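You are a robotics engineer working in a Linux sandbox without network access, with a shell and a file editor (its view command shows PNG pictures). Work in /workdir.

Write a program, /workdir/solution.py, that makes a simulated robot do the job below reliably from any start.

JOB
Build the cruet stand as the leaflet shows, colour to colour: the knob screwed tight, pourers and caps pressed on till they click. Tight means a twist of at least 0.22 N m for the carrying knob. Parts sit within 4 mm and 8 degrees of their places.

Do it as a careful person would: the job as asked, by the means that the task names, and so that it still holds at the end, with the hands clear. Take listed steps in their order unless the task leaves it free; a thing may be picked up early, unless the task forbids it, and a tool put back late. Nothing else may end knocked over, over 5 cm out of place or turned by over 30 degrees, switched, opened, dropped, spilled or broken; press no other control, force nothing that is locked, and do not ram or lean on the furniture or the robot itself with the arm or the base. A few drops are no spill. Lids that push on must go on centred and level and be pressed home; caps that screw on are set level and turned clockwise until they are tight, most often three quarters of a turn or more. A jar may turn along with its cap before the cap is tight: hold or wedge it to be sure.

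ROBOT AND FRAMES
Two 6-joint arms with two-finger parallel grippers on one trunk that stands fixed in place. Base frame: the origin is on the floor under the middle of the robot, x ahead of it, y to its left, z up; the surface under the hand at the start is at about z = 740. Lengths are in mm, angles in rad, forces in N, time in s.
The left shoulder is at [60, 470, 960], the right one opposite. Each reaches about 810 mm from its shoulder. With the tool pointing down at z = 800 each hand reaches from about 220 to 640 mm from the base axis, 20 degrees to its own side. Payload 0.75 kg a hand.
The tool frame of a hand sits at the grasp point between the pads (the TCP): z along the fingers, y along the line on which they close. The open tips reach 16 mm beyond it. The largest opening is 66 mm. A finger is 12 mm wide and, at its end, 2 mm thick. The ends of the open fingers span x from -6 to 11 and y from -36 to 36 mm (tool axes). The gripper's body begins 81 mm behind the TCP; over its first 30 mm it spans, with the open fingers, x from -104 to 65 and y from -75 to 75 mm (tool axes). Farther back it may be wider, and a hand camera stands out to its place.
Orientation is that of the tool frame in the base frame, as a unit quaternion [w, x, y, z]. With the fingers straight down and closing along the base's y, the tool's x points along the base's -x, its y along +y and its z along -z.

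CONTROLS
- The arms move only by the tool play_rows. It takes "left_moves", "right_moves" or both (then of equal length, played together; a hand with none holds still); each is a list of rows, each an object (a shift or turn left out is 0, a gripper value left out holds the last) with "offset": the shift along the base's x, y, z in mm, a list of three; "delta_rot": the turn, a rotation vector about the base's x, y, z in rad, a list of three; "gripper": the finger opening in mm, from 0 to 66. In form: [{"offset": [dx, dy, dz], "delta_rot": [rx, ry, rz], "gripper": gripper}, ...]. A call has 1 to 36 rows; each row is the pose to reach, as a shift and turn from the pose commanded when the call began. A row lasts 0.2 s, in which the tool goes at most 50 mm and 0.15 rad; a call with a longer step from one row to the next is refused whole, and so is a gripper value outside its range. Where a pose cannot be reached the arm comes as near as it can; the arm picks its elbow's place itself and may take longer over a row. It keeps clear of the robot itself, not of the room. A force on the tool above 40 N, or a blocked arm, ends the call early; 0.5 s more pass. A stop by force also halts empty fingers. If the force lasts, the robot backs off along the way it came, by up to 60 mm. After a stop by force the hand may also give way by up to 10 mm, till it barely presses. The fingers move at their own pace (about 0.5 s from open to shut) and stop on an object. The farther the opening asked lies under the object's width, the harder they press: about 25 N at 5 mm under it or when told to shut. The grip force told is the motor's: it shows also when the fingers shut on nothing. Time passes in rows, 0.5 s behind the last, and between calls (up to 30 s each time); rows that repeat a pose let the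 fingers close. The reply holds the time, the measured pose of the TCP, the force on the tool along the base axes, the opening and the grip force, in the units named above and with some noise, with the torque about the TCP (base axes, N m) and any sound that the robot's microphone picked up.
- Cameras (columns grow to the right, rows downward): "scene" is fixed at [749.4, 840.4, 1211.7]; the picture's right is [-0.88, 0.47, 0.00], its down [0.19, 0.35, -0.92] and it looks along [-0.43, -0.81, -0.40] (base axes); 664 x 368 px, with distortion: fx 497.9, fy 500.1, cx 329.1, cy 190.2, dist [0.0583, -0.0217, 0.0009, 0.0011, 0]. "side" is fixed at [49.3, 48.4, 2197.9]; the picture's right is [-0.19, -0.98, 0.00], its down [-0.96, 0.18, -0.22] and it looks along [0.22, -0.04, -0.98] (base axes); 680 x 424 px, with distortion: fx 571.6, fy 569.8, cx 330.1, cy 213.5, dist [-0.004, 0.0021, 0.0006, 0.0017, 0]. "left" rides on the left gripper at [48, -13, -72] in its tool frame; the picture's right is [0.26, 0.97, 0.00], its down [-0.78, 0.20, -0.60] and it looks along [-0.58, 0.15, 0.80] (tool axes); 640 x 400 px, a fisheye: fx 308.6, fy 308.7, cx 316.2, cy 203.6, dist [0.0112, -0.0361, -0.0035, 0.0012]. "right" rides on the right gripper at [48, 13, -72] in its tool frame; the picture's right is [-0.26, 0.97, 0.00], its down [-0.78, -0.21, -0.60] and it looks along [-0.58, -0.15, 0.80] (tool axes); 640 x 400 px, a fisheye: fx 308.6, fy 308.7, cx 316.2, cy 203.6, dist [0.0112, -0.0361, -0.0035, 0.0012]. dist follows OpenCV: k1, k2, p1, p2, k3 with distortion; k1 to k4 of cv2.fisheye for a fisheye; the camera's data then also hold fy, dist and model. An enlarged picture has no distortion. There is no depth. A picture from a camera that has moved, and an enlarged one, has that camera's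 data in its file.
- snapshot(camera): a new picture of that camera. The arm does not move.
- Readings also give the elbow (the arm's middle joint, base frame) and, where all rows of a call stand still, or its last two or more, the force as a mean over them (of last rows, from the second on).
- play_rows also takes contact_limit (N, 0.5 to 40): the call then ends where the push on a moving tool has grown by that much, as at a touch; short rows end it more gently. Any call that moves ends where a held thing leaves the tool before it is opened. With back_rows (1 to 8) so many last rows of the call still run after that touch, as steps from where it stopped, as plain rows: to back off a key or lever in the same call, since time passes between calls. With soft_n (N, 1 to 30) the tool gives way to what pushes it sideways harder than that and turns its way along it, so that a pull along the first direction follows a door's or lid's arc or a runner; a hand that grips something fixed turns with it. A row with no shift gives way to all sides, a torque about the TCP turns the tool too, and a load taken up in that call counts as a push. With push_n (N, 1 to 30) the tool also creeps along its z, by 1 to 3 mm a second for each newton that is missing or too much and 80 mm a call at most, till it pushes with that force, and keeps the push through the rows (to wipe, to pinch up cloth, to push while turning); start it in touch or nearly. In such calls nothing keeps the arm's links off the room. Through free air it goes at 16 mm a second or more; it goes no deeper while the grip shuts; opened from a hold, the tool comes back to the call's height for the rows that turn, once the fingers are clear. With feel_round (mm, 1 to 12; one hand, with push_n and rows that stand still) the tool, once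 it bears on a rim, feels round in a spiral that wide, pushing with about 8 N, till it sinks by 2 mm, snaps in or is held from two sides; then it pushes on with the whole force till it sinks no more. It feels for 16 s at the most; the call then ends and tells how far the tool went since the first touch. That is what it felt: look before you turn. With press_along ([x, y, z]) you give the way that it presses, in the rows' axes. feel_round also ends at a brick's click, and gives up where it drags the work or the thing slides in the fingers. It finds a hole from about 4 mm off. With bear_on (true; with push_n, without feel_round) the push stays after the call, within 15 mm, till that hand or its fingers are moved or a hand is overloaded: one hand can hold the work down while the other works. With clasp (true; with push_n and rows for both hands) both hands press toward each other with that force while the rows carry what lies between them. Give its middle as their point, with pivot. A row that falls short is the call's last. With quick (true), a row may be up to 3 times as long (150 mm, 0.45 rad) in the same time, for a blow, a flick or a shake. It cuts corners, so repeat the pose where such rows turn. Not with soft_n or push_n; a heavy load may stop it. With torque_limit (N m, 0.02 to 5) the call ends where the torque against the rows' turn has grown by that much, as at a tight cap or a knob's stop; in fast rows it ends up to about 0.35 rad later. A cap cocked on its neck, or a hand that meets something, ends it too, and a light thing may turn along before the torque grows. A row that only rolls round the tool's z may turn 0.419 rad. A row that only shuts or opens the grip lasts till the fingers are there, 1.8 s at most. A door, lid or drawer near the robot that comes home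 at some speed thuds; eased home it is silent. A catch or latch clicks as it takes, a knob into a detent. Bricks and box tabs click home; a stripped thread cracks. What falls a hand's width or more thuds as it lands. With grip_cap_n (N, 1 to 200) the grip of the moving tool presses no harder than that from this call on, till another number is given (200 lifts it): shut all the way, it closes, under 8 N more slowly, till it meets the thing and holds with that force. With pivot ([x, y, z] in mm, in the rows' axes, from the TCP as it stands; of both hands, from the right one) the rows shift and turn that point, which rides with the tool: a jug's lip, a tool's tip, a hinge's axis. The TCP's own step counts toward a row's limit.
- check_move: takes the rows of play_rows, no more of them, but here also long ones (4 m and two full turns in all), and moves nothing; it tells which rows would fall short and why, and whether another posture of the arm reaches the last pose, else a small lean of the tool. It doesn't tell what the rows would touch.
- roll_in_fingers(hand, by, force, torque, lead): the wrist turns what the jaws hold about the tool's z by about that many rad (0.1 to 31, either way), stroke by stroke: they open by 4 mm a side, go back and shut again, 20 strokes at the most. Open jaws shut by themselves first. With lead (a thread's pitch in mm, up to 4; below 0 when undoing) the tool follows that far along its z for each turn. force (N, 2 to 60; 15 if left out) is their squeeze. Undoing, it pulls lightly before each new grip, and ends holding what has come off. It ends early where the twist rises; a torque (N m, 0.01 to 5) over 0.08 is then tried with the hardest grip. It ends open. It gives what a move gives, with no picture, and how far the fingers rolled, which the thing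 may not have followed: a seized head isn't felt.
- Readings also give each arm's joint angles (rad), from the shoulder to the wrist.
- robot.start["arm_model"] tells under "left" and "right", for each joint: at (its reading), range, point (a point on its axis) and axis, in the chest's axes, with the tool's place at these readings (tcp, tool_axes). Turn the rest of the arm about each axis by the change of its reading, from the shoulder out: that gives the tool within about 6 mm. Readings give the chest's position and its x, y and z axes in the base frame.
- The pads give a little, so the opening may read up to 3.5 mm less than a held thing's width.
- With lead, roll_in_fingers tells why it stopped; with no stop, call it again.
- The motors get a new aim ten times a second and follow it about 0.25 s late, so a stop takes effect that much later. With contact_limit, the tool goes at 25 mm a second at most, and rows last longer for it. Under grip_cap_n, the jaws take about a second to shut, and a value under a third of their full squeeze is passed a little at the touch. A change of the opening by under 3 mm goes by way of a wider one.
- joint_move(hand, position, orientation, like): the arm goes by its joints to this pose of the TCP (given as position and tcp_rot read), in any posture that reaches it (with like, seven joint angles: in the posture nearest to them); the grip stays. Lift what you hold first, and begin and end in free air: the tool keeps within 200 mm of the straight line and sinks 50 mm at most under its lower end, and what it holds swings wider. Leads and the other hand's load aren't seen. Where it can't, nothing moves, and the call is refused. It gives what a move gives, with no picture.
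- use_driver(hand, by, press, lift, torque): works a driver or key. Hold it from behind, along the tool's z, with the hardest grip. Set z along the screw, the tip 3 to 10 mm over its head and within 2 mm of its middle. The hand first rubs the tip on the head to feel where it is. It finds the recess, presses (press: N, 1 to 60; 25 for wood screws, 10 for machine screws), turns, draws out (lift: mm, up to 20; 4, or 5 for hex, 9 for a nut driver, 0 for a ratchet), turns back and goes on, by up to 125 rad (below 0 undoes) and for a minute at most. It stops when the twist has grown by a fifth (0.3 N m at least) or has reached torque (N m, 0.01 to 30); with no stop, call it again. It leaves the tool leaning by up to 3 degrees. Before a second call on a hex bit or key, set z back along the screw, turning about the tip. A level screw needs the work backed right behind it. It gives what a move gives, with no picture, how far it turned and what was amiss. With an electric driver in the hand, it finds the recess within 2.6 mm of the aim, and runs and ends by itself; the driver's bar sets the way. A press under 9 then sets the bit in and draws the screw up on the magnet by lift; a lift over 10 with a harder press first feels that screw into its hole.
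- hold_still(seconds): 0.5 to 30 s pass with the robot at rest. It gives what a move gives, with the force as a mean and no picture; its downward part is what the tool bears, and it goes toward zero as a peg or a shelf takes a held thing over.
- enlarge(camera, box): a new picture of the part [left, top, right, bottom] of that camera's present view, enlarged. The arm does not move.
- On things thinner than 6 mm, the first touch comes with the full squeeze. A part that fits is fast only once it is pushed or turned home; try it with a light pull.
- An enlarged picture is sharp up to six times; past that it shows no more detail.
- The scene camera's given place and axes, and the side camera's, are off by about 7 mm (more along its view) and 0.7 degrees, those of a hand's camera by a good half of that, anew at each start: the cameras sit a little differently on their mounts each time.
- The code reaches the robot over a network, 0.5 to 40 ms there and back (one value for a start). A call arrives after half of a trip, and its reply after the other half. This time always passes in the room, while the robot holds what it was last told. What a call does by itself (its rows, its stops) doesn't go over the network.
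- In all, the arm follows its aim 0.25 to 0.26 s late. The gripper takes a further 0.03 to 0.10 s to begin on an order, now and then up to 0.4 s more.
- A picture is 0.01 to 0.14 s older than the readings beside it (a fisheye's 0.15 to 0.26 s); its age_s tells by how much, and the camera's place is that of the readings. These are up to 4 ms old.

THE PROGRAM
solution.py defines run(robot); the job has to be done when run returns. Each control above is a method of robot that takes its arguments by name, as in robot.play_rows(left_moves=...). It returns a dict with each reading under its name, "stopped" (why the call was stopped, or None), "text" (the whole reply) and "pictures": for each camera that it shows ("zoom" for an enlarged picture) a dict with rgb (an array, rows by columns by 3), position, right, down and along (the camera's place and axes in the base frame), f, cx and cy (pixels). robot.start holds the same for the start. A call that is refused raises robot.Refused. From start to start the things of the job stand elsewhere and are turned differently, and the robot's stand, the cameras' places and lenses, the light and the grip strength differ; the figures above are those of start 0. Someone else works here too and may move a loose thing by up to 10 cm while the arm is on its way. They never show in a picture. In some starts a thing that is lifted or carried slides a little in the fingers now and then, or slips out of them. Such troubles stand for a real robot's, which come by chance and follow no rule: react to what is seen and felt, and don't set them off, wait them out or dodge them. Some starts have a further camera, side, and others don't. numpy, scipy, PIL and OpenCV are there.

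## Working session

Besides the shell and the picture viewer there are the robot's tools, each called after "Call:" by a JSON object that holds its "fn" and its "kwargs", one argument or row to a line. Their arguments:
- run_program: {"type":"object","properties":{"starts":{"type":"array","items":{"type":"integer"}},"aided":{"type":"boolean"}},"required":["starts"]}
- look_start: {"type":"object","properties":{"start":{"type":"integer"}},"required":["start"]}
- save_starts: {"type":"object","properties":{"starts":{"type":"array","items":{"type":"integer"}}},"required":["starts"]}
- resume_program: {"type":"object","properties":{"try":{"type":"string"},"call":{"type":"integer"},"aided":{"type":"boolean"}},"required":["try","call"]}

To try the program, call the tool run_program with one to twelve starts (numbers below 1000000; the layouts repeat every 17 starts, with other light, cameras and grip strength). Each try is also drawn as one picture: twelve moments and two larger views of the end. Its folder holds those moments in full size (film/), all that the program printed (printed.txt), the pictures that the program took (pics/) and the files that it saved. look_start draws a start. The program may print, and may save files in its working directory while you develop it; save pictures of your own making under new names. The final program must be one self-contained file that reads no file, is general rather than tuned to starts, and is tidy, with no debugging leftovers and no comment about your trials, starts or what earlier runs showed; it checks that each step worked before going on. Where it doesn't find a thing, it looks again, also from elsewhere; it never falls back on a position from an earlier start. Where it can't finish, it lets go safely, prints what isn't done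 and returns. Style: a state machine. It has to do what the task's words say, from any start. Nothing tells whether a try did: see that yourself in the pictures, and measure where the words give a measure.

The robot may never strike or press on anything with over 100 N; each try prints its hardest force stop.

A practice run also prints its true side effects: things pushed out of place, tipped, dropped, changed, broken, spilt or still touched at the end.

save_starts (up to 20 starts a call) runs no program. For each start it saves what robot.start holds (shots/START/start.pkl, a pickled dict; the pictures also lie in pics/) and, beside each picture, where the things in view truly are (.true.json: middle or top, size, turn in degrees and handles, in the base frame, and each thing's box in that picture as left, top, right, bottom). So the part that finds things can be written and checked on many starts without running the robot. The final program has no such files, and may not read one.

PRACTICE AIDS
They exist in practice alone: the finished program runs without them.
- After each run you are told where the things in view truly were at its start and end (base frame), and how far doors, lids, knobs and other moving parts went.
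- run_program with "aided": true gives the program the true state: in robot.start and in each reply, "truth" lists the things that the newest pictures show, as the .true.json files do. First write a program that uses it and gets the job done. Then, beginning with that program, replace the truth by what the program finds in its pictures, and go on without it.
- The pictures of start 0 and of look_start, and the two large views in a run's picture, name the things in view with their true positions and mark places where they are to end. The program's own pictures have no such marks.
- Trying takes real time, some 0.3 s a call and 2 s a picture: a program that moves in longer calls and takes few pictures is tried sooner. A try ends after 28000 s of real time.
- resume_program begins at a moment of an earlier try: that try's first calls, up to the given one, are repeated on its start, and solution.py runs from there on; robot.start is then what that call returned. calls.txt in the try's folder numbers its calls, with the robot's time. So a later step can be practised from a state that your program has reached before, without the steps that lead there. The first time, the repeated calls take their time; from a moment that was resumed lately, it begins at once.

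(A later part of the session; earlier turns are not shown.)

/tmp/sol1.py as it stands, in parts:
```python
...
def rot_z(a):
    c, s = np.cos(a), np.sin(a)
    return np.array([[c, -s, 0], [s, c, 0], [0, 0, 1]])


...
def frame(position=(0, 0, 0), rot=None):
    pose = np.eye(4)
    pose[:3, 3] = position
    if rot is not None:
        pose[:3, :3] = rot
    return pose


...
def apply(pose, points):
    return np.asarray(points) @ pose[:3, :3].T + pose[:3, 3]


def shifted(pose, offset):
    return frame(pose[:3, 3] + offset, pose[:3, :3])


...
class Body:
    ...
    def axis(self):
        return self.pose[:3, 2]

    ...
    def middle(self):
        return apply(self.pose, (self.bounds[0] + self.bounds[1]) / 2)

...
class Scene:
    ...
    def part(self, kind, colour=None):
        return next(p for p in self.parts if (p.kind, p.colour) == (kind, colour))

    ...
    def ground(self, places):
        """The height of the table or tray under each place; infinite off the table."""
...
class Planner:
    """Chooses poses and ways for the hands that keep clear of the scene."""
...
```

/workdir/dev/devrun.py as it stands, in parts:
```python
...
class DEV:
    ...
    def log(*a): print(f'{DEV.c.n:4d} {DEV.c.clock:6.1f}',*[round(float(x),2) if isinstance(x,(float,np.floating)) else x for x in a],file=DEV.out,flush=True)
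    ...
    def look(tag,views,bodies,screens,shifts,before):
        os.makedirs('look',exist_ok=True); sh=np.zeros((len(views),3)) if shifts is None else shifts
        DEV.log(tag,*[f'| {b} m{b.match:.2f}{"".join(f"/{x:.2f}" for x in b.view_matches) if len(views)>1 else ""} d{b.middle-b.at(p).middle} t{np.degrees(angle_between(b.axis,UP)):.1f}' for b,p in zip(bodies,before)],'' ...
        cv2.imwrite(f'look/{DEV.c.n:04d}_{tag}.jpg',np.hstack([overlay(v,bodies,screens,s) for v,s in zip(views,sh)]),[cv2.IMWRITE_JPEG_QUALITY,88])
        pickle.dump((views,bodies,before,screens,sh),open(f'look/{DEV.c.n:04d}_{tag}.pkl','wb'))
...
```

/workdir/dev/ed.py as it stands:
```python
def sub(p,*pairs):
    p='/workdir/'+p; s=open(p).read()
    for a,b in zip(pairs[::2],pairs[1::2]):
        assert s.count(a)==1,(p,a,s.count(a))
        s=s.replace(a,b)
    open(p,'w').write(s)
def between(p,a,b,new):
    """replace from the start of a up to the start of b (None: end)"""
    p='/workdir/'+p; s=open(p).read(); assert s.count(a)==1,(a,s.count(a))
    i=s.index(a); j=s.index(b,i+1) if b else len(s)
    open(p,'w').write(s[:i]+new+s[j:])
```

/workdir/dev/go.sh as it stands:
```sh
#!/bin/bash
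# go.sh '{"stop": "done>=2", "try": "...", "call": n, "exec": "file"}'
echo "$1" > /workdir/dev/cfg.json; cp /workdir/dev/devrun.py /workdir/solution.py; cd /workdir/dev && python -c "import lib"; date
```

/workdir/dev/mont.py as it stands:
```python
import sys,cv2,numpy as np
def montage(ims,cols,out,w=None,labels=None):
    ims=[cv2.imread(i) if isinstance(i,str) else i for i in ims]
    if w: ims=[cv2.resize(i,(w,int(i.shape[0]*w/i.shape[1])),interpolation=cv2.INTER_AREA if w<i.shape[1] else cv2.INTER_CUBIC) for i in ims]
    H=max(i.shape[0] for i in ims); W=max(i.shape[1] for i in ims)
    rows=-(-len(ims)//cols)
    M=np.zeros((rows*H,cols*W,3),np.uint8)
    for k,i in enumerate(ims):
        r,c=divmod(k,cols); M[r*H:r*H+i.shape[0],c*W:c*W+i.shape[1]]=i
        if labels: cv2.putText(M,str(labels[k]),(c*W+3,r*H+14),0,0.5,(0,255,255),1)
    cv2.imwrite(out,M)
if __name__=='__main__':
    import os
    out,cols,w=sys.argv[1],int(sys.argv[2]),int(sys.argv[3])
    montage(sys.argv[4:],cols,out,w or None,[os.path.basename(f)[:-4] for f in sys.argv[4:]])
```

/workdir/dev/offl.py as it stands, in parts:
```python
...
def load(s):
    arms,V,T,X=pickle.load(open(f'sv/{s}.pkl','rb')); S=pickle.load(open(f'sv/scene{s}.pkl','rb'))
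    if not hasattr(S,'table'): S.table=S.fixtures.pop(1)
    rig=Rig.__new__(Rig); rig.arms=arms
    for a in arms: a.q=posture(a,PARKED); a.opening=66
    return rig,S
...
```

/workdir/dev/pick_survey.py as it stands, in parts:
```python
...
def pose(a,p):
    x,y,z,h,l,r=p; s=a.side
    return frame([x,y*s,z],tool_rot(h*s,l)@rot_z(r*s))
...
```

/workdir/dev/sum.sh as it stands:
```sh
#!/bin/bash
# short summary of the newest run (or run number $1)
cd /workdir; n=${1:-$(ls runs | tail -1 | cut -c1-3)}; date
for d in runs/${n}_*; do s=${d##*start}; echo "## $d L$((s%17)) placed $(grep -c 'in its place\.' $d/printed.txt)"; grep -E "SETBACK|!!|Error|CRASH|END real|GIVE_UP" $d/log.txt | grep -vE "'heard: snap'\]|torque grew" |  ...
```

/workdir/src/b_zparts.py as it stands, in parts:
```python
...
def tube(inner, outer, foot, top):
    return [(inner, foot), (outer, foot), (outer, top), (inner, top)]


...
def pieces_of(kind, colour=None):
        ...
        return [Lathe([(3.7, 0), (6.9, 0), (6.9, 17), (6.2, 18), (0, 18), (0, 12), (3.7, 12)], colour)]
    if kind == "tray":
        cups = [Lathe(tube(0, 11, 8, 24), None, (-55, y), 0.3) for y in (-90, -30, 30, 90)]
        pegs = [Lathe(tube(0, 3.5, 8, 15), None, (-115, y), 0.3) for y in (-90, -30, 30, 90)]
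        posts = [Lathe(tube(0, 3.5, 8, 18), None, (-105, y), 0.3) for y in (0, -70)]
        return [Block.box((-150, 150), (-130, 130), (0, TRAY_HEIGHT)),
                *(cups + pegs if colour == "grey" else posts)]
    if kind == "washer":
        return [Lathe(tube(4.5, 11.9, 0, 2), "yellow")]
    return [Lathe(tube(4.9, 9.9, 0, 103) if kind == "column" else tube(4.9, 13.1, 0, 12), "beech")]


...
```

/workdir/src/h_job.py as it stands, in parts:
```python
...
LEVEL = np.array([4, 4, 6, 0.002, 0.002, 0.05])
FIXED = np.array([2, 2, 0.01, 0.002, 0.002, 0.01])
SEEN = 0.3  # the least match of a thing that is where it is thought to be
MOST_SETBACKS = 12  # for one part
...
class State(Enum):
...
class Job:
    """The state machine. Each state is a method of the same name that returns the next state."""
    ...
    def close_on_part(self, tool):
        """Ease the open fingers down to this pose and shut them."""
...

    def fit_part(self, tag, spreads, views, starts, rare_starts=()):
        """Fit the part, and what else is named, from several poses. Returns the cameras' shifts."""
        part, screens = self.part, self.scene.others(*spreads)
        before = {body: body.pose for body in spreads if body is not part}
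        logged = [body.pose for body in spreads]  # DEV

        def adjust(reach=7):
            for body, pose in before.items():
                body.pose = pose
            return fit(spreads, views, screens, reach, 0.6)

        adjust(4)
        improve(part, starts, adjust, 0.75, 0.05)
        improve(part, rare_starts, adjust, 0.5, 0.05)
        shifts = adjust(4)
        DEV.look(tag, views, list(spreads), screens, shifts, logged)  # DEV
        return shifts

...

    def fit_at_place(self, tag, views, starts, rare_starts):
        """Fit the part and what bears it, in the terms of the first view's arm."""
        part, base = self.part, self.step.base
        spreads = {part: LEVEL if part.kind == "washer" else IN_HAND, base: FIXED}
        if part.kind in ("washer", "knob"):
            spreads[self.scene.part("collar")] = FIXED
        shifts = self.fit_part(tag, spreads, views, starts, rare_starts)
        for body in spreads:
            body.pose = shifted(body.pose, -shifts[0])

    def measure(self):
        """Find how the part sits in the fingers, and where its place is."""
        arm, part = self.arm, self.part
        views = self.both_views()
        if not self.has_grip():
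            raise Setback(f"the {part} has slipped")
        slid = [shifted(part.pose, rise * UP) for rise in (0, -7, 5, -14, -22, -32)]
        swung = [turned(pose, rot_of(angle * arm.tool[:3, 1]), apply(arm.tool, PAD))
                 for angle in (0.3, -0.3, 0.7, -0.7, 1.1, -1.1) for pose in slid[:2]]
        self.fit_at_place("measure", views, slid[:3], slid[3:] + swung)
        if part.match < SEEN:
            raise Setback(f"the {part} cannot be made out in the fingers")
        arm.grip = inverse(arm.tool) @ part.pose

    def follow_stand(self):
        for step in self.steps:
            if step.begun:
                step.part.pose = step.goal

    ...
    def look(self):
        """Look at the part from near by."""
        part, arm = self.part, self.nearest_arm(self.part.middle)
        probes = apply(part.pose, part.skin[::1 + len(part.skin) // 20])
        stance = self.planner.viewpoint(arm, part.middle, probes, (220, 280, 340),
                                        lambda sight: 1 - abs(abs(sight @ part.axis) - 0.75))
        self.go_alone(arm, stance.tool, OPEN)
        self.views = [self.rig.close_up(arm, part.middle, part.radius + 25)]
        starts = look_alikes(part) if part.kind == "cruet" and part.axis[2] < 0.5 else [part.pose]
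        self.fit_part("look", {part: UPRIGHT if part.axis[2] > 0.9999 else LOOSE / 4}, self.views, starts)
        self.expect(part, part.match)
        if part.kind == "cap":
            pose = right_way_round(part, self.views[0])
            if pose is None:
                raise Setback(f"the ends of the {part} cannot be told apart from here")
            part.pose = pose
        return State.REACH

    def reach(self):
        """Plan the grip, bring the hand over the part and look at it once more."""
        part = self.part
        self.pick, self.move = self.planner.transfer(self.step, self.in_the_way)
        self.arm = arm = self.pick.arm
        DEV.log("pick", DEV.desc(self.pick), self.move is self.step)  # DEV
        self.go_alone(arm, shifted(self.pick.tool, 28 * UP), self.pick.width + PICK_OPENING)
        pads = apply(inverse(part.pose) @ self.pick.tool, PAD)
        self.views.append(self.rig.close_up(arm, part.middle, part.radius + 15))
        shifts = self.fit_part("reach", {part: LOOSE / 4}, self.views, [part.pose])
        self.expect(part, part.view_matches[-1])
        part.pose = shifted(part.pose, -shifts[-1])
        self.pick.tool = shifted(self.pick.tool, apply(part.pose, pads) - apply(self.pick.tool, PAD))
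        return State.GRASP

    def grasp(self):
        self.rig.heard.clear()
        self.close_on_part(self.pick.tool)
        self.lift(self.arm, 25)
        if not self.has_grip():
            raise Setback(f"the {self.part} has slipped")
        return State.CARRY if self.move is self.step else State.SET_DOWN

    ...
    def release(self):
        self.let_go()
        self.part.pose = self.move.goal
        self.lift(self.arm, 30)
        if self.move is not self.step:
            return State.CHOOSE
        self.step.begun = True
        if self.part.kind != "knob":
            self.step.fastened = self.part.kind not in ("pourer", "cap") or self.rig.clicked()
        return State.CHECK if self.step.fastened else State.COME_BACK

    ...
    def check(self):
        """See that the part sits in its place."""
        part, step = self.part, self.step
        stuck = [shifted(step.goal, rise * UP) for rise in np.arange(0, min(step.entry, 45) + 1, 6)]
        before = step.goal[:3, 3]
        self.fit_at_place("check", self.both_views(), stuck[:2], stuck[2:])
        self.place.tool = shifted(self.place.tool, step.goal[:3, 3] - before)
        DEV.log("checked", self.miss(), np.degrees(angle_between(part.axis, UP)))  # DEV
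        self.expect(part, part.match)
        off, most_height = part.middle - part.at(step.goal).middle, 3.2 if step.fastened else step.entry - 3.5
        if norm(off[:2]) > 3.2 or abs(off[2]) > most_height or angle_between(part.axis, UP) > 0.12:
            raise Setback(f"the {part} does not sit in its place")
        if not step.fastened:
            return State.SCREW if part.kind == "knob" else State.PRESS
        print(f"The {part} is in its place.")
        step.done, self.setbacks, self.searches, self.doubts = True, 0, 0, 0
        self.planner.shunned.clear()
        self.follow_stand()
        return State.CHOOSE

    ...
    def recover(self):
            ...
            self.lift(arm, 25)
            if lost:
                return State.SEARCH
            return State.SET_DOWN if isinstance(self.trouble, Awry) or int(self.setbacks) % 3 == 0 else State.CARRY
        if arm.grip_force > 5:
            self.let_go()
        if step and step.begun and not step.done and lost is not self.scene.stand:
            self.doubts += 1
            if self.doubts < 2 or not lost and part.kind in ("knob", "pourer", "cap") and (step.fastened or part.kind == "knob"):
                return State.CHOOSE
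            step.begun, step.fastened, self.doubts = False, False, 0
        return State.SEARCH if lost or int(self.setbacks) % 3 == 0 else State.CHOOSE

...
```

```bash
cd /workdir/dev; cat > q.py <<'E'
from ed import *
sub('src/b_zparts.py','tube(4.9, 13.1, 0, 12)','tube(5.1, 12.9, 0, 12)','tube(4.5, 11.9, 0, 2)','tube(4.5, 11.85, 0, 2)')
sub('src/h_job.py',
'def fit_part(self, tag, spreads,','def fit_part(self, spreads,',
'DEV.look(tag, views, list(spreads)','DEV.look(None, views, list(spreads)',
'def fit_at_place(self, tag, views','def fit_at_place(self, views',
'self.fit_part(tag, spreads','self.fit_part(spreads',
'self.fit_at_place("measure", views','self.fit_at_place(views',
'self.fit_at_place("check", self','self.fit_at_place(self',
'self.fit_part("reach", {','self.fit_part({',
'self.fit_part("look", {part: UPRIGHT if part.axis[2] > 0.9999 else LOOSE / 4}','self.fit_part({part: STANDING if part.axis[2] > 0.9999 else LYING}',
'''FIXED = np''','''STANDING, LYING = np.array([3, 3, 0.4, 0.002, 0.002, 0.05]), np.array([2, 2, 0.4, 0.05, 0.05, 0.05])
FIXED = np''',
'''        self.rig.heard.clear()
        self.close_on_part(self.pick.tool)
''','''        """Take the part; one that lies flat is pinched with the fingertips on the table."""
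        flat = self.part.middle[2] - self.scene.ground(self.part.middle[None])[0] < 4
        self.rig.heard.clear()
        self.close_on_part(shifted(self.pick.tool, -(FLOOR_GAP + 1.2) * flat * UP))
''',
'''            if self.doubts < 2 or not lost and part.kind in ("knob", "pourer", "cap") and (step.fastened or part.kind == "knob"):
''','''            holds_fast = part.kind == "knob" or step.fastened and part.kind in PRESSED
            if self.doubts < 2 or holds_fast and not lost:
''',
'''self.part.kind not in ("pourer", "cap") or''','''self.part.kind not in PRESSED or''',
'''SEEN = 0.3 ''','''PRESSED = ("pourer", "cap")
SEEN = 0.3 ''')
sub('dev/devrun.py',"        os.makedirs('look',exist_ok=True);","        tag=tag or ('measure' if DEV.now in('ALIGN','INSERT') else DEV.now.lower())\n        os.makedirs('look',exist_ok=True);")
E
python q.py; cat > x_washer.py <<'E'
# the washer is set down flat a few times and has to be found and picked up again
old_next=Planner.next_step; old_release=Job.release; cnt=[0]
def next_step(self,steps,passes):
    step,way=old_next(self,steps,passes)
    return step,([self.scene.stand] if cnt[0]<3 else [])
def release(job):
    r=old_release(job); cnt[0]+=1
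    if cnt[0]==1: job.part.pose=None; return State.SEARCH
    return r
Planner.next_step=next_step; Job.release=release
E
cat > x_stand.py <<'E'
# the program's belief of the stand is put off, as if the stand had been moved
old_carry=Job.carry; seen=set()
def carry(job):
    k=sum(s.done for s in job.steps)
    if k in (0,3) and k not in seen:
        seen.add(k); st=job.scene.stand; DEV.log('X true',st.foot,st.pose[:2,0]*100); st.pose=shifted(st.pose@frame(rot=rot_z(.4)),[-35,40,0] if k else [-50,-70,0]); job.follow_stand()
    return old_carry(job)
Job.carry=carry
E
cd ..; W='{"only":"k==\"washer\"","exec":"/workdir/dev/x_washer.py","stop":"s==\"INSERT\""}'; dev/go.sh "{\"264\":$W,\"265\":$W,\"266\":$W,\"267\":{\"exec\":\"/workdir/dev/x_stand.py\",\"stop\":\"done>=5\"}}"; cat dev/cfg.json
```

```text
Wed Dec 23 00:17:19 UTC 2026
{"264":{"only":"k==\"washer\"","exec":"/workdir/dev/x_washer.py","stop":"s==\"INSERT\""},"265":{"only":"k==\"washer\"","exec":"/workdir/dev/x_washer.py","stop":"s==\"INSERT\""},"266":{"only":"k==\"washer\"","exec":"/workdir/dev/x_washer.py","stop":"s==\"INSERT\""},"267":{"exec":"/workdir/dev/x_stand.py","stop":"done>=5"}}
```

```bash
cd /workdir; sed -i 's/flat = self.part.middle\[2\] - self.scene.ground(self.part.middle\[None\])\[0\] < 4/flat = abs(self.part.middle[2] - self.scene.ground(self.part.middle[None])[0]) < 4/' src/h_job.py; grep -n "flat = " src/h_job.py
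```

```text
383:        flat = abs(self.part.middle[2] - self.scene.ground(self.part.middle[None])[0]) < 4
```

Call:
{"fn": "run_program", "kwargs": {
  "starts": [264,265,266,267],
  "aided": true
}}

```text
start 264: the program ran to its end; ended at 373 s after 278 calls; force stops 0; side effects: cs washer is still touched; cs washer does not stay where it was left; picture: runs/025_start264/film.png
truly, at the start (base frame, mm): cruet stand middle [498.0, 39.0, 823.0], turned -87.0 degrees; olive oil cruet middle [352.0, 124.0, 802.0], turned -179.0 degrees; sesame oil cruet middle [690.0, 334.0, 802.0], turned 90.0 degrees; wine vinegar cruet middle [589.0, 315.0, 810.0], turned -91.0 degrees; cider vinegar cruet middle [500.0, 222.0, 810.0], turned -180.0 degrees; beech column middle [516.0, 295.0, 799.0], turned -90.0 degrees; neck guard middle [534.0, -217.0, 756.0], turned -88.0 degrees; beech collar middle [292.0, 110.0, 746.0], turned -159.0 degrees; brass washer middle [371.0, 295.0, 757.0], turned -90.0 degrees; carrying knob middle [468.0, 391.0, 782.0], turned 56.0 degrees; green pourer middle [373.0, -399.0, 768.0], turned 148.0 degrees; yellow pourer middle [327.0, -129.0, 776.0], turned -27.0 degrees; red pourer middle [284.0, -340.0, 768.0], turned 91.0 degrees; blue pourer middle [342.0, 57.0, 768.0], turned 174.0 degrees; green dust cap middle [313.0, 3.0, 749.0], turned -94.0 degrees; yellow dust cap middle [388.0, -261.0, 757.0], turned 22.0 degrees
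truly, at the end (base frame, mm): cruet stand middle [498.0, 39.0, 823.0], turned -87.0 degrees; olive oil cruet middle [352.0, 124.0, 802.0], turned -179.0 degrees; sesame oil cruet middle [690.0, 334.0, 802.0], turned 90.0 degrees; wine vinegar cruet middle [596.0, 311.0, 810.0], turned -91.0 degrees; cider vinegar cruet middle [507.0, 218.0, 810.0], turned -180.0 degrees; beech column middle [525.0, 290.0, 799.0], turned -90.0 degrees; neck guard middle [534.0, -217.0, 756.0], turned -88.0 degrees; beech collar middle [292.0, 110.0, 746.0], turned -159.0 degrees; brass washer middle [500.0, 40.0, 916.0], turned 131.0 degrees; carrying knob middle [475.0, 387.0, 782.0], turned 56.0 degrees; green pourer middle [373.0, -399.0, 768.0], turned 148.0 degrees; yellow pourer middle [327.0, -129.0, 776.0], turned -27.0 degrees; red pourer middle [284.0, -340.0, 768.0], turned 91.0 degrees; blue pourer middle [342.0, 57.0, 768.0], turned 174.0 degrees; green dust cap middle [313.0, 3.0, 749.0], turned -94.0 degrees; yellow dust cap middle [388.0, -261.0, 757.0], turned 22.0 degrees

start 265: the program ran to its end; ended at 1304 s after 972 calls; force stops 0; side effects: cs washer is still touched; cs washer does not stay where it was left; picture: runs/025_start265/film.png
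truly, at the start (base frame, mm): cruet stand middle [519.0, -15.0, 823.0], turned 1.0 degrees; olive oil cruet middle [438.0, 411.0, 802.0], turned 174.0 degrees; sesame oil cruet middle [337.0, -17.0, 802.0], turned -41.0 degrees; wine vinegar cruet middle [754.0, 352.0, 764.0], turned 92.0 degrees; cider vinegar cruet middle [580.0, 317.0, 810.0], turned -135.0 degrees; beech column middle [566.0, 245.0, 799.0], turned -90.0 degrees; neck guard middle [593.0, -252.0, 756.0], turned -89.0 degrees; beech collar middle [382.0, 161.0, 754.0], turned 150.0 degrees; brass washer middle [421.0, 245.0, 757.0], turned -90.0 degrees; carrying knob middle [341.0, 227.0, 774.0], turned -96.0 degrees; green pourer middle [667.0, -85.0, 768.0], turned -16.0 degrees; yellow pourer middle [459.0, -346.0, 776.0], turned 110.0 degrees; red pourer middle [330.0, -424.0, 768.0], turned -98.0 degrees; blue pourer middle [541.0, -401.0, 776.0], turned 2.0 degrees; green dust cap middle [636.0, -137.0, 749.0], turned 91.0 degrees; yellow dust cap middle [591.0, -382.0, 757.0], turned 118.0 degrees
truly, at the end (base frame, mm): cruet stand middle [519.0, -15.0, 823.0], turned 1.0 degrees; olive oil cruet middle [438.0, 411.0, 802.0], turned 174.0 degrees; sesame oil cruet middle [337.0, -17.0, 802.0], turned -41.0 degrees; wine vinegar cruet middle [754.0, 352.0, 764.0], turned 92.0 degrees; cider vinegar cruet middle [582.0, 314.0, 810.0], turned -135.0 degrees; beech column middle [568.0, 242.0, 799.0], turned -90.0 degrees; neck guard middle [593.0, -252.0, 756.0], turned -89.0 degrees; beech collar middle [385.0, 157.0, 754.0], turned 150.0 degrees; brass washer middle [519.0, -15.0, 914.0], turned -15.0 degrees; carrying knob middle [341.0, 227.0, 774.0], turned -96.0 degrees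; green pourer middle [667.0, -85.0, 768.0], turned -16.0 degrees; yellow pourer middle [459.0, -346.0, 776.0], turned 110.0 degrees; red pourer middle [330.0, -424.0, 768.0], turned -98.0 degrees; blue pourer middle [541.0, -401.0, 776.0], turned 2.0 degrees; green dust cap middle [636.0, -137.0, 749.0], turned 91.0 degrees; yellow dust cap middle [591.0, -382.0, 757.0], turned 118.0 degrees
Setback: stopped in row 4 (left hand): the held thing left the tool; the commanded pose is now the measured one
Setback: stopped in row 12 (left hand): the held thing left the tool; the commanded pose is now the measured one
Setback: the fingers missed the washer
Setback: stopped in row 4 (left hand): the held thing left the tool; the commanded pose is now the measured one
Setback: the fingers missed the washer
Setback: the washer is not to be seen

start 266: the program ran to its end; ended at 555 s after 420 calls; force stops 0; side effects: cs olive is still touched; cs washer is still touched; cs washer does not stay where it was left; picture: runs/025_start266/film.png
truly, at the start (base frame, mm): cruet stand middle [445.0, -12.0, 823.0], turned -85.0 degrees; olive oil cruet middle [275.0, 320.0, 810.0], turned 61.0 degrees; sesame oil cruet middle [415.0, 469.0, 764.0], turned 1.0 degrees; wine vinegar cruet middle [228.0, 150.0, 802.0], turned 3.0 degrees; cider vinegar cruet middle [636.0, 269.0, 802.0], turned 144.0 degrees; beech column middle [466.0, 245.0, 799.0], turned -90.0 degrees; neck guard middle [484.0, -250.0, 756.0], turned -90.0 degrees; beech collar middle [353.0, 294.0, 754.0], turned -173.0 degrees; brass washer middle [321.0, 245.0, 757.0], turned -90.0 degrees; carrying knob middle [299.0, 90.0, 774.0], turned -3.0 degrees; green pourer middle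 [248.0, -218.0, 768.0], turned 91.0 degrees; yellow pourer middle [346.0, -255.0, 777.0], turned 36.0 degrees; red pourer middle [432.0, -424.0, 768.0], turned -46.0 degrees; blue pourer middle [248.0, -168.0, 768.0], turned 90.0 degrees; green dust cap middle [278.0, -322.0, 757.0], turned 62.0 degrees; yellow dust cap middle [383.0, -141.0, 749.0], turned 24.0 degrees
truly, at the end (base frame, mm): cruet stand middle [445.0, -12.0, 823.0], turned -85.0 degrees; olive oil cruet middle [237.0, 309.0, 778.0], turned 80.0 degrees; sesame oil cruet middle [415.0, 469.0, 764.0], turned 1.0 degrees; wine vinegar cruet middle [228.0, 150.0, 802.0], turned 3.0 degrees; cider vinegar cruet middle [636.0, 269.0, 802.0], turned 144.0 degrees; beech column middle [486.0, 222.0, 799.0], turned -92.0 degrees; neck guard middle [484.0, -250.0, 756.0], turned -90.0 degrees; beech collar middle [370.0, 274.0, 754.0], turned -172.0 degrees; brass washer middle [446.0, -12.0, 914.0], turned 20.0 degrees; carrying knob middle [299.0, 87.0, 774.0], turned -8.0 degrees; green pourer middle [248.0, -218.0, 768.0], turned 91.0 degrees; yellow pourer middle [346.0, -255.0, 777.0], turned 36.0 degrees; red pourer middle [432.0, -424.0, 768.0], turned -46.0 degrees; blue pourer middle [248.0, -168.0, 768.0], turned 90.0 degrees; green dust cap middle [278.0, -322.0, 757.0], turned 62.0 degrees; yellow dust cap middle [383.0, -141.0, 749.0], turned 24.0 degrees
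Setback: the fingers missed the washer
Setback: the washer is not to be seen

start 267: the program ran to its end; ended at 490 s after 401 calls; force stops 0; side effects: none; picture: runs/025_start267/film.png
truly, at the start (base frame, mm): cruet stand middle [499.0, -74.0, 823.0], turned -2.0 degrees; olive oil cruet middle [461.0, 304.0, 810.0], turned -136.0 degrees; sesame oil cruet middle [348.0, -133.0, 802.0], turned -80.0 degrees; wine vinegar cruet middle [594.0, 281.0, 810.0], turned 56.0 degrees; cider vinegar cruet middle [445.0, 141.0, 810.0], turned 168.0 degrees; beech column middle [516.0, 195.0, 799.0], turned -90.0 degrees; neck guard middle [575.0, -412.0, 756.0], turned 15.0 degrees; beech collar middle [444.0, 60.0, 752.0], turned -160.0 degrees; brass washer middle [371.0, 195.0, 757.0], turned -90.0 degrees; carrying knob middle [342.0, 301.0, 782.0], turned -94.0 degrees; green pourer middle [338.0, -307.0, 776.0], turned -41.0 degrees; yellow pourer middle [427.0, -396.0, 776.0], turned -158.0 degrees; red pourer middle [298.0, -423.0, 768.0], turned -142.0 degrees; blue pourer middle [284.0, -482.0, 768.0], turned 39.0 degrees; green dust cap middle [358.0, -207.0, 757.0], turned -173.0 degrees; yellow dust cap middle [334.0, -515.0, 747.0], turned -165.0 degrees
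truly, at the end (base frame, mm): cruet stand middle [499.0, -74.0, 823.0], turned -2.0 degrees; olive oil cruet middle [439.0, -71.0, 820.0], turned -87.0 degrees; sesame oil cruet middle [496.0, -134.0, 820.0], turned -79.0 degrees; wine vinegar cruet middle [559.0, -76.0, 820.0], turned 62.0 degrees; cider vinegar cruet middle [502.0, -14.0, 820.0], turned -127.0 degrees; beech column middle [499.0, -74.0, 809.0], turned -80.0 degrees; neck guard middle [575.0, -412.0, 756.0], turned 15.0 degrees; beech collar middle [443.0, 60.0, 752.0], turned -159.0 degrees; brass washer middle [370.0, 195.0, 757.0], turned -90.0 degrees; carrying knob middle [341.0, 301.0, 782.0], turned -94.0 degrees; green pourer middle [338.0, -307.0, 776.0], turned -41.0 degrees; yellow pourer middle [427.0, -396.0, 776.0], turned -158.0 degrees; red pourer middle [298.0, -423.0, 768.0], turned -142.0 degrees; blue pourer middle [284.0, -482.0, 768.0], turned 39.0 degrees; green dust cap middle [358.0, -207.0, 757.0], turned -173.0 degrees; yellow dust cap middle [334.0, -515.0, 747.0], turned -165.0 degrees
Setback: the stand is not to be seen
The yellow cruet is in its place.
The red cruet is in its place.
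The green cruet is in its place.
Setback: the stand is not to be seen
The blue cruet is in its place.
The column is in its place.
```

```bash
cd /workdir; dev/sum.sh; for s in 264 265 266; do grep -E "pick|closed|measure|look|reach|SETBACK" runs/025_start$s/log.txt | cut -c1-100 | head -24; echo; done; grep -E " X |stand \||SETBACK" runs/025_start267/log.txt | cut -c1-100
```

```text
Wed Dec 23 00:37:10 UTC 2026
## runs/025_start264 L9 placed 0
 278  373.2 END real 378.75 cpu 79.26 {'joint_move': array([32. , 25.4]), 'hold_still': array([67. , 36.5]), 'enlarge': array([69. , 63.5]), 'play_row
## runs/025_start265 L10 placed 0
 262  386.0 !! play_rows ['stopped in row 4 (left hand): the held thing left the tool; the commanded pose is now the measured one']
 264  387.5 SETBACK stopped in row 4 (left hand): the held thing left the tool; the commanded pose is now the measured one
 405  570.8 !! play_rows ['heard: thud', 'stopped in row 12 (left hand): the held thing left the tool; the commanded pose is now the measured one']
 407  572.2 SETBACK stopped in row 12 (left hand): the held thing left the tool; the commanded pose is now the measured one
 544  753.5 SETBACK the fingers missed the washer
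 682  933.0 !! play_rows ['stopped in row 4 (left hand): the held thing left the tool; the commanded pose is now the measured one']
 684  934.4 SETBACK stopped in row 4 (left hand): the held thing left the tool; the commanded pose is now the measured one
 819 1107.8 SETBACK the fingers missed the washer
 824 1113.7 SETBACK the washer is not to be seen
 972 1303.9 END real 1102.8 cpu 238.3 {'joint_move': array([38. , 27.4]), 'hold_still': array([269. , 119.7]), 'enlarge': array([271. , 231.1]), 'play
## runs/025_start266 L11 placed 0
 266  362.5 SETBACK the fingers missed the washer
 271  368.1 SETBACK the washer is not to be seen
 420  555.4 END real 636.5 cpu 110.16 {'joint_move': array([32. , 26.4]), 'hold_still': array([108. ,  76.1]), 'enlarge': array([110. , 100.2]), 'play
## runs/025_start267 L12 placed 5
 102  125.5 SETBACK the stand is not to be seen
 282  345.7 SETBACK the stand is not to be seen
 401  489.6 END real 512.98 cpu 83.82 {'joint_move': array([32. , 24.9]), 'hold_still': array([94. , 58.2]), 'enlarge': array([116. , 107.3]), 'play_r
  91  109.1 look | washer m0.88 d[ 0.8 -0.2 -0.5] t0.1 | link [0. 0. 0.]
  91  109.1 pick l1.0 l10 h-31 w24 False
  94  126.8 reach | washer m0.89/0.88/0.87 d[ 0.4 -0.3 -0.9] t0.8 | link [ 0.1  0.4 -0.5]
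  99  132.2 closed 22.8 33.4 24
 201  250.1 look | washer m0.81 d[-0.  -0.2 -0. ] t0.0 | link [0. 0. 0.]
 201  250.1 pick l3.4 l-15 h-60 w24 False
 204  264.9 reach | washer m0.83/0.82/0.83 d[-0.3  0.1  0.1] t0.5 | link [ 0.5 -0.1 -0.4]
 208  269.3 closed 22.4 32.4 24
 224  291.8 look | washer m0.81 d[ 0.6 -0.1 -0.7] t0.1 | link [0. 0. 0.]
 224  291.8 pick l3.2 l10 h-100 w24 False
 227  310.4 reach | washer m0.83/0.81/0.83 d[-0.1 -0.2 -0.6] t0.5 | link [ 0.6  0.3 -0.7]
 236  319.6 closed 22.9 32.7 24
 252  338.8 look | washer m0.64 d[ 4.1 -2.1 -0.5] t0.0 | link [0. 0. 0.]
 252  338.8 pick l3.4 l30 h41 w24 True
 255  346.8 reach | washer m0.75/0.64/0.83 d[ 0.2  0.4 -0.6] t0.2 | link [-0.1 -1.1 -0.4]
 264  356.1 closed 22.9 32.9 24
 272  368.5 measure | washer m0.63/0.71/0.47 d[-1.5  2.2  1. ] t0.1 | stand m0.84/0.83/0.67 d[-0.2 -
 278  373.2 measure | washer m0.64/0.67/0.54 d[0.1 0.3 0.1] t0.3 | stand m0.82/0.83/0.58 d[0.2 0.3 0

  91  106.8 look | washer m0.84 d[ 0.1 -0.  -0.4] t0.0 | link [0. 0. 0.]
  91  106.8 pick l0.9 l0 h1 w24 False
  94  127.7 reach | washer m0.82/0.83/0.79 d[ 0.1 -0.  -0.3] t0.3 | link [ 0.  -0.  -0.5]
  98  132.0 closed 22.8 30.3 24
 201  252.5 look | washer m0.76 d[-0.4 -0.1  0.1] t0.1 | link [0. 0. 0.]
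 201  252.5 pick l3.3 l0 h-10 w24 False
 204  275.8 reach | washer m0.76/0.77/0.73 d[ 0.1  0.  -0. ] t1.3 | link [ 0.2 -0.1 -0.7]
 210  281.9 closed 23.0 29.4 24
 226  304.4 look | washer m0.76 d[ 1.2 -2.4 -0.3] t0.1 | link [0. 0. 0.]
 226  304.4 pick l3.4 l-30 h130 w24 False
 229  327.1 reach | washer m0.86/0.78/0.92 d[-0.1  0.2  0.1] t1.8 | link [ 0.6 -0.4 -1.6]
 233  331.4 closed 22.7 30.4 24
 249  352.3 look | washer m0.68 d[ 2.8 -0.8 -0.2] t0.0 | link [0. 0. 0.]
 249  352.3 pick l3.5 l54 h50 w24 True
 252  375.9 reach | washer m0.59/0.66/0.50 d[ 0.2  0.4 -0. ] t0.3 | link [-0.4 -0.7  0. ]
 261  384.8 closed 21.6 30.4 24
 262  386.0 !! play_rows ['stopped in row 4 (left hand): the held thing left the tool; the commanded
 264  387.5 SETBACK stopped in row 4 (left hand): the held thing left the tool; the commanded pose i
 388  532.6 look | washer m0.69 d[-0.8  0.1  0.4] t0.0 | link [0. 0. 0.]
 388  532.6 pick l3.7 l54 h53 w24 True
 391  552.8 reach | washer m0.61/0.70/0.49 d[ 0.3 -0.1  0.1] t0.3 | link [-0.6  0.2  0.9]
 400  562.0 closed 22.7 29.9 24
 405  570.8 !! play_rows ['heard: thud', 'stopped in row 12 (left hand): the held thing left the too
 407  572.2 SETBACK stopped in row 12 (left hand): the held thing left the tool; the commanded pose 

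  91  110.5 look | washer m0.91 d[ 0.6 -0.1 -0.1] t0.0 | link [0. 0. 0.]
  91  110.5 pick l0.8 l-0 h57 w24 False
  94  130.1 reach | washer m0.89/0.92/0.85 d[-0.   0.1 -0.7] t0.6 | link [ 0.5 -0.   0.2]
  98  134.6 closed 23.1 25.4 24
 200  254.7 look | washer m0.85 d[ 0.1 -0.1 -0.3] t0.1 | link [0. 0. 0.]
 200  254.7 pick l3.8 l0 h17 w24 False
 203  274.0 reach | washer m0.83/0.85/0.79 d[ 0.2  0.1 -0.6] t0.8 | link [ 0.2 -0.4 -0.3]
 212  283.3 closed 23.1 25.2 24
 227  299.9 look | washer m0.87 d[-0.4  0.1 -0. ] t0.1 | link [0. 0. 0.]
 227  299.9 pick l3.3 l0 h22 w24 False
 230  319.6 reach | washer m0.86/0.89/0.82 d[-0.1  0.2 -0. ] t0.7 | link [ 0.5 -0.5 -0.6]
 239  329.0 closed 22.9 25.2 24
 254  345.4 look | washer m0.87 d[ 6.5 -0.2 -0.1] t0.1 | link [0. 0. 0.]
 254  345.4 pick l3.4 l20 h-130 w24 True
 257  353.2 reach | washer m0.86/0.88/0.82 d[-0.4  0.1 -0. ] t0.3 | link [ 1.  -0.2 -0.3]
 266  362.5 closed 0.0 19.3 24
 266  362.5 SETBACK the fingers missed the washer
 271  368.1 look | washer m0.10 d[-1.  -1.   0.1] t0.3 | link [0. 0. 0.]
 271  368.1 SETBACK the washer is not to be seen
 394  520.7 look | washer m0.82 d[ 0.4  0.5 -0.4] t0.0 | link [0. 0. 0.]
 394  520.7 pick l3.4 l36 h-128 w24 True
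 397  530.1 reach | washer m0.84/0.84/0.83 d[-0.4 -0.3 -0.3] t0.1 | link [ 0.9  0.7 -0.2]
 406  539.4 closed 22.8 24.9 24
 414  550.5 measure | washer m0.61/0.67/0.52 d[0.3 0.4 0.2] t0.3 | stand m0.86/0.84/0.75 d[ 0.1  0.2

  99  119.8 X true [499.2 -72.9 739.8] [-100.    3.]
 102  125.5 stand | stand m0.05 d[0.1 0.3 0.4] t0.1 
 102  125.5 SETBACK the stand is not to be seen
 151  190.7 stand | stand m0.75 d[ 0.2 -0.2 -0.2] t0.1 
 192  242.6 stand | stand m0.77 d[-0.1  0.1 -0.3] t0.0 
 236  293.5 stand | stand m0.73 d[-0.1  0.6 -0.1] t0.1 
 241  300.2 stand | stand m0.70 d[0.1 0.4 0.4] t0.1 
 279  343.0 X true [499.1 -73.  739.7] [-100.     3.1]
 282  345.7 stand | stand m0.10 d[ 0.4 -0.2 -0.6] t0.2 
 282  345.7 SETBACK the stand is not to be seen
 331  410.9 stand | stand m0.78 d[-0.   0.2  0.3] t0.0 
 372  463.2 stand | stand m0.81 d[ 0.2  0.4 -0.1] t0.0 
```

```bash
cd /workdir/dev; cat > q.py <<'E'
import lib,pickle,glob,re
from lib import *
np.set_printoptions(precision=1,suppress=True)
d='/workdir/runs/025_start266'
for f in sorted(glob.glob(d+'/survey*.pkl'),key=lambda p:int(re.findall(r'\d+',p)[-1])):
    t=pickle.load(open(f,'rb'))[2]; print(f[-10:],[(k[:5],t[k].get('middle') or t[k].get('pos')) for k in ('olive oil cruet','beech column','brass washer')])
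arms,mv=pickle.load(open(d+'/moves.pkl','rb')); A={a.name:a for a in arms}
for m in mv:
    if 239<m['n']<272:
        a=A[m['arm']]; T=a.fk(m['q']); print(m['n'],m['state'],m['rows'],apply(T,PAD),'lag',(m['q']-m['aim']-a.sag(m['q']))*1000//1,m['f'])
E
python q.py; ls ../runs/025_start266/film ../runs/025_start266/look
```

```text
rvey88.pkl [('olive', None), ('beech', None), ('brass', None)]
vey197.pkl [('olive', None), ('beech', None), ('brass', None)]
vey391.pkl [('olive', None), ('beech', None), ('brass', None)]
240 GRASP 5 [414.7 326.4 781.7] lag [-4. 12.  6. -5.  2. 12.] [-1.3, -1.3, -6.8]
241 SET_DOWN 4 [415.3 321.6 786.8] lag [ 2. 13.  3. -4.  1. -2.] [-0.3, 0.9, -5.5]
242 SET_DOWN 4 [412.8 324.7 767.6] lag [-6. -8. -8.  3.  0.  0.] [1.0, -0.7, 2.9]
243 SET_DOWN 2 [413.1 323.3 764.8] lag [ -6. -11.  -5.   2.  -1.  -3.] [-0.1, -0.9, 3.3]
244 SET_DOWN 2 [412.5 325.3 760.6] lag [ -2. -10.  -5.  -8.   6.   4.] [-2.8, 0.3, 4.9]
245 SET_DOWN 2 [415.5 324.3 757.9] lag [ -2. -12.  -5.   3.   0.  -1.] [0.3, 0.0, 3.3]
246 SET_DOWN 2 [415.4 324.3 756.6] lag [ -2. -17.  -5.   7.   3. -12.] [-1.1, -0.4, 10.0]
247 SET_DOWN 2 [415.3 324.4 756.6] lag [  1. -27.  -4.   3.   8.  -5.] [-6.6, 2.8, 15.5]
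248 SET_DOWN 2 [415.8 324.3 756.6] lag [  1. -36.  -5.   8.  13.  -8.] [-5.6, 3.1, 21.7]
249 RELEASE 2 [415.6 324.2 756.8] lag [-1. -1. -1.  0.  2. -2.] [3.1, -1.3, 3.5]
250 RELEASE 2 [415.6 322.8 757.2] lag [-4. -2. -1.  0.  0. -2.] [-1.0, -0.3, 0.9]
251 RELEASE 5 [416.9 321.6 786.8] lag [ 1. 15.  5. -9. -5. 14.] [-0.7, 1.0, -6.7]
252 LOOK 5 [359.6 333.1 865.2] lag [ 5. 11. -9. -4. -1.  4.] [9.1, -3.3, -2.5]
255 REACH 17 [418.8 324.  786.7] lag [-5. -8.  1.  1.  3. -8.] [-8.1, 1.2, 3.1]
258 GRASP 4 [414.9 325.6 763.4] lag [ -2. -12.  -3.  -1.  -4.  -3.] [1.2, 0.5, 4.1]
259 GRASP 2 [415.4 325.4 759.2] lag [ -3. -11.  -3.   1.  -2.   7.] [-0.4, -0.2, 3.2]
260 GRASP 2 [415.2 325.5 757.9] lag [ -3. -15.  -1.   3.   7.   8.] [-7.9, 2.6, 8.5]
261 GRASP 2 [415.8 325.2 757.9] lag [ -2. -19.   0.   1.  14.   9.] [-4.1, 1.9, 12.6]
262 GRASP 2 [416.1 325.3 758. ] lag [  1. -23.   2.  -3.  20.   7.] [-10.0, 4.2, 16.4]
263 GRASP 2 [416.2 325.3 757.6] lag [  1. -27.   3.  -1.  26.   1.] [-12.4, 4.3, 19.4]
264 GRASP 2 [416.8 324.9 757.6] lag [  0. -31.   4.   0.  28.  -2.] [-8.0, 4.0, 22.6]
265 GRASP 2 [417.  324.8 757.4] lag [  1. -34.   5.  -2.  29. -13.] [-10.0, 3.7, 26.1]
266 GRASP 2 [424.9 324.2 758.5] lag [  4. -34.  -4.  -9.  11.  -3.] [-5.6, 2.4, 20.8]
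267 RECOVER 2 [425.1 323.9 759.4] lag [-1. -2. -2.  0.  2.  0.] [-2.6, 1.0, 0.1]
268 RECOVER 2 [425.9 323.7 759.2] lag [-1. -2. -2. -1. -2.  2.] [-0.2, -0.1, -1.0]
269 LOOK 9 [419.1 406.6 844.7] lag [-7. 12. -7.  0. -4.  4.] [9.0, -0.3, -4.3]
../runs/025_start266/film:
00_0s.png
01_23s.png
02_40s.png
03_63s.png
04_129s.png
05_161s.png
06_192s.png
07_239s.png
08_319s.png
09_396s.png
10_463s.png
11_555s.png

../runs/025_start266/look:
0091_look.jpg
0091_look.pkl
0094_reach.jpg
0094_reach.pkl
0200_look.jpg
0200_look.pkl
0203_reach.jpg
0203_reach.pkl
0227_look.jpg
0227_look.pkl
0230_reach.jpg
0230_reach.pkl
0254_look.jpg
0254_look.pkl
0257_reach.jpg
0257_reach.pkl
0271_look.jpg
0271_look.pkl
0394_look.jpg
0394_look.pkl
0397_reach.jpg
0397_reach.pkl
0410_stand.jpg
0410_stand.pkl
0414_measure.jpg
0414_measure.pkl
0420_measure.jpg
0420_measure.pkl
```

View /workdir/runs/025_start266/film.png

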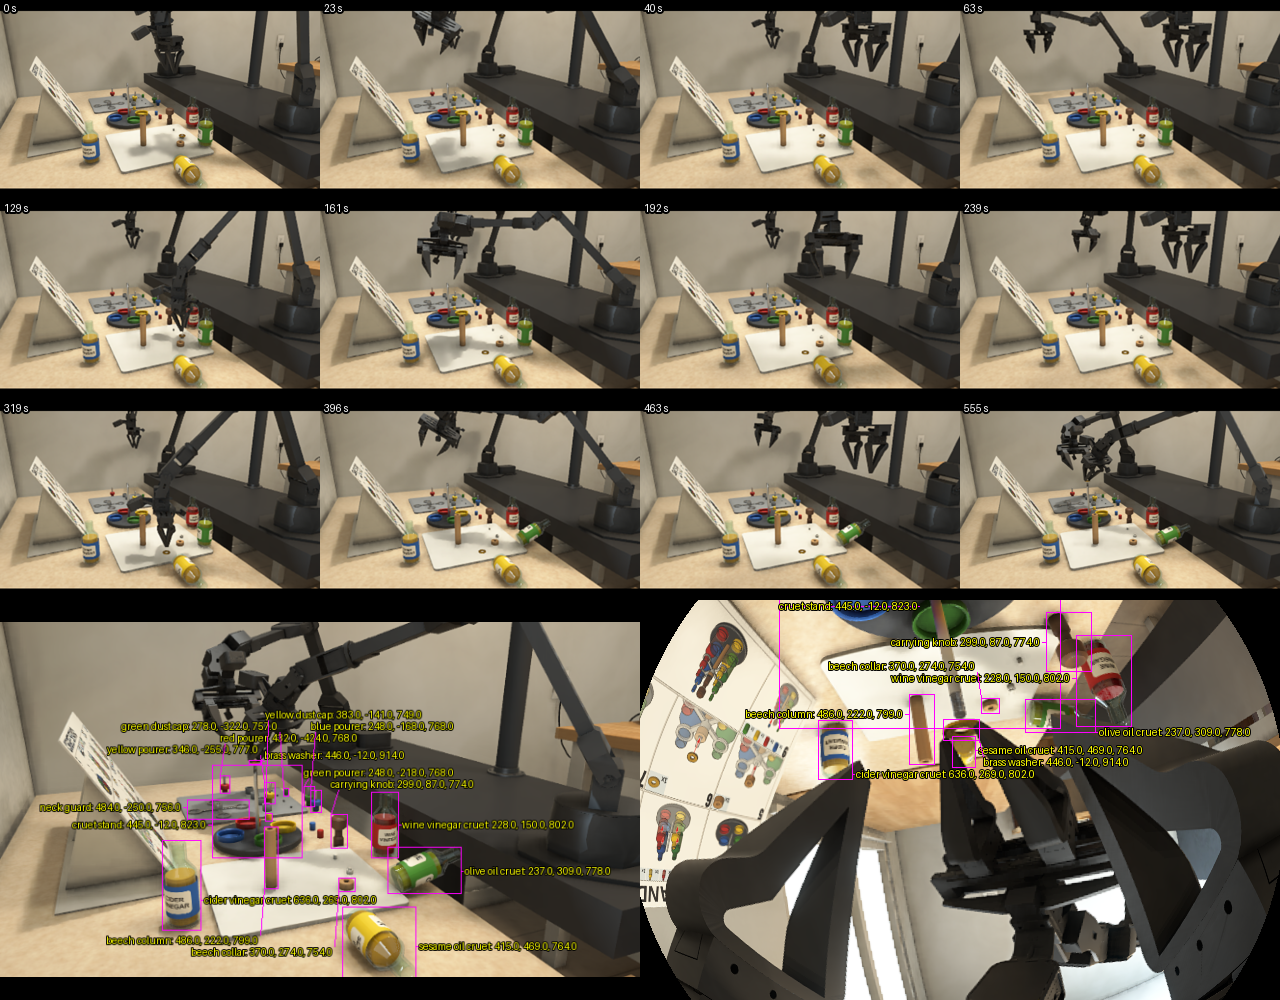

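```bash
cd /workdir/dev; cat > q.py <<'E'
import lib,pickle,glob,re,collections
from lib import *
np.set_printoptions(precision=1,suppress=True,linewidth=200)
D=collections.defaultdict(list)
for d in sorted(glob.glob('/workdir/runs/02[2-4]_*')):
    arms,mv=pickle.load(open(d+'/moves.pkl','rb')); A={a.name:a for a in arms}
    run=[]
    for i,m in enumerate(mv):
        if m['asked'] is not None and m['asked'][2] is not None and (not run or m['n']==run[-1]['n']+1): run.append(m)
        else:
            if run: D[run[0]['state'],run[0]['held']].append((max(r['f'][2] for r in run),d[-3:],run[0]['n'],np.round([r['f'][2] for r in run]).astype(int).tolist()))
            run=[m] if m['asked'] is not None and m['asked'][2] is not None else []
for k,v in sorted(D.items(),key=str):
    v.sort(reverse=True); print(k,len(v),np.percentile([x[0] for x in v],[10,50,90,97]),*[x[1:] for x in v[:2 if k[1] else 8]])
E
python q.py
```

```text
('ALIGN', 'cap') 54 [2.6 3.9 4.7 4.9] ('263', 896, [4, 4, 3, 5]) ('262', 823, [3, 5, 3])
('ALIGN', 'collar') 12 [3.6 4.3 5.  5.3] ('254', 363, [6, 3]) ('256', 371, [5, 4, 4])
('ALIGN', 'column') 12 [-0.1  3.8  4.5  4.9] ('252', 279, [4, 5]) ('255', 296, [5, 3])
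('ALIGN', 'cruet') 48 [0.9 2.2 3.1 4.6] ('253', 136, [5, 4, 5]) ('250', 148, [3, 3, 5, 4])
('ALIGN', 'guard') 12 [1.5 2.5 3.5 3.6] ('254', 314, [4]) ('261', 314, [4])
('ALIGN', 'knob') 12 [3.  4.  4.3 4.3] ('262', 455, [4, 4]) ('251', 445, [4, 2])
('ALIGN', 'pourer') 48 [3.  3.9 4.4 4.7] ('261', 669, [6, 6, 7]) ('262', 714, [5, 5, 4])
('ALIGN', 'washer') 13 [3.  3.8 4.9 5. ] ('261', 405, [5, 5]) ('257', 680, [3, 5])
('GRASP', None) 214 [3.5 4.2 5.3 5.8] ('253', 1367, [3, 4, 8, 10, 12, 15, 17]) ('252', 899, [4, 7]) ('262', 743, [4, 5, 6]) ('261', 569, [6, 6, 4]) ('256', 358, [5, 5, 6]) ('257', 254, [5, 6]) ('263', 96, [3, 6, 5, 4, 2, 3]) ('250', 850, [4, 4, 6])
('INSERT', 'cap') 72 [ 3.9  4.7  9.  10. ] ('253', 1192, [2, 4, 4, 4, 6, 8, 10, 10]) ('253', 1240, [3, 4, 4, 4, 6, 8, 9, 10])
('INSERT', 'collar') 24 [ 3.8  4.6 10.1 10.7] ('257', 643, [2, 1, 4, 11, 4]) ('262', 388, [11, 5])
('INSERT', 'column') 24 [3.6 4.3 5.5 6.4] ('252', 292, [4, 5, 5, 6, 7, 7]) ('252', 284, [3, 5, 6, 2])
('INSERT', 'cruet') 95 [2.  3.1 5.7 7.8] ('257', 213, [8, 1]) ('253', 191, [6, 6, 6, 8, 0, 6])
('INSERT', 'guard') 36 [2.5 3.1 4.1 8.4] ('262', 343, [4, 5, 8, 11]) ('256', 333, [2, 3, 6, 8, 9, 4])
('INSERT', 'knob') 12 [5.  6.8 8.4 8.5] ('252', 554, [4, 3, 4, 0, 5, 8]) ('261', 450, [4, 4, 3, 4, 8])
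('INSERT', 'pourer') 48 [3.8 4.5 5.2 6.6] ('251', 614, [4, 4, 4, 5, 7, 4]) ('261', 675, [6, 7, 7, 5, 6])
('INSERT', 'washer') 21 [ 3.2  4.4  9.9 10.6] ('250', 454, [1, 2, 4, 4, 6, 4, 8, 11]) ('250', 441, [4, 4, 3, 4, 7, 9, 10, 10])
('PRESS', None) 3 [3.9 4.  4.1 4.1] ('253', 895, [4, 3]) ('254', 858, [4, 3, 4]) ('249', 893, [4, 4])
('SET_DOWN', 'cap') 6 [12.3 13.9 19.8 22.3] ('255', 104, [2, 2, 5, 4, 10, 16, 23]) ('253', 1123, [5, 5, 5, 9, 14, 16])
('SET_DOWN', 'cruet') 2 [ 7.  14.5 22.  23.3] ('257', 236, [3, 2, 1, 1, 9, 14, 24, 24]) ('253', 104, [0, 2, 2, 2, 2, 2, 4, 5])
('SET_DOWN', 'pourer') 1 [6.7 6.7 6.7 6.7] ('256', 600, [3, 4, 4, 4, 7, 6, 7])
('START_THREAD', 'knob') 12 [11.4 12.4 13.4 13.5] ('251', 458, [10, 12, 14]) ('253', 486, [11, 12, 13])
```

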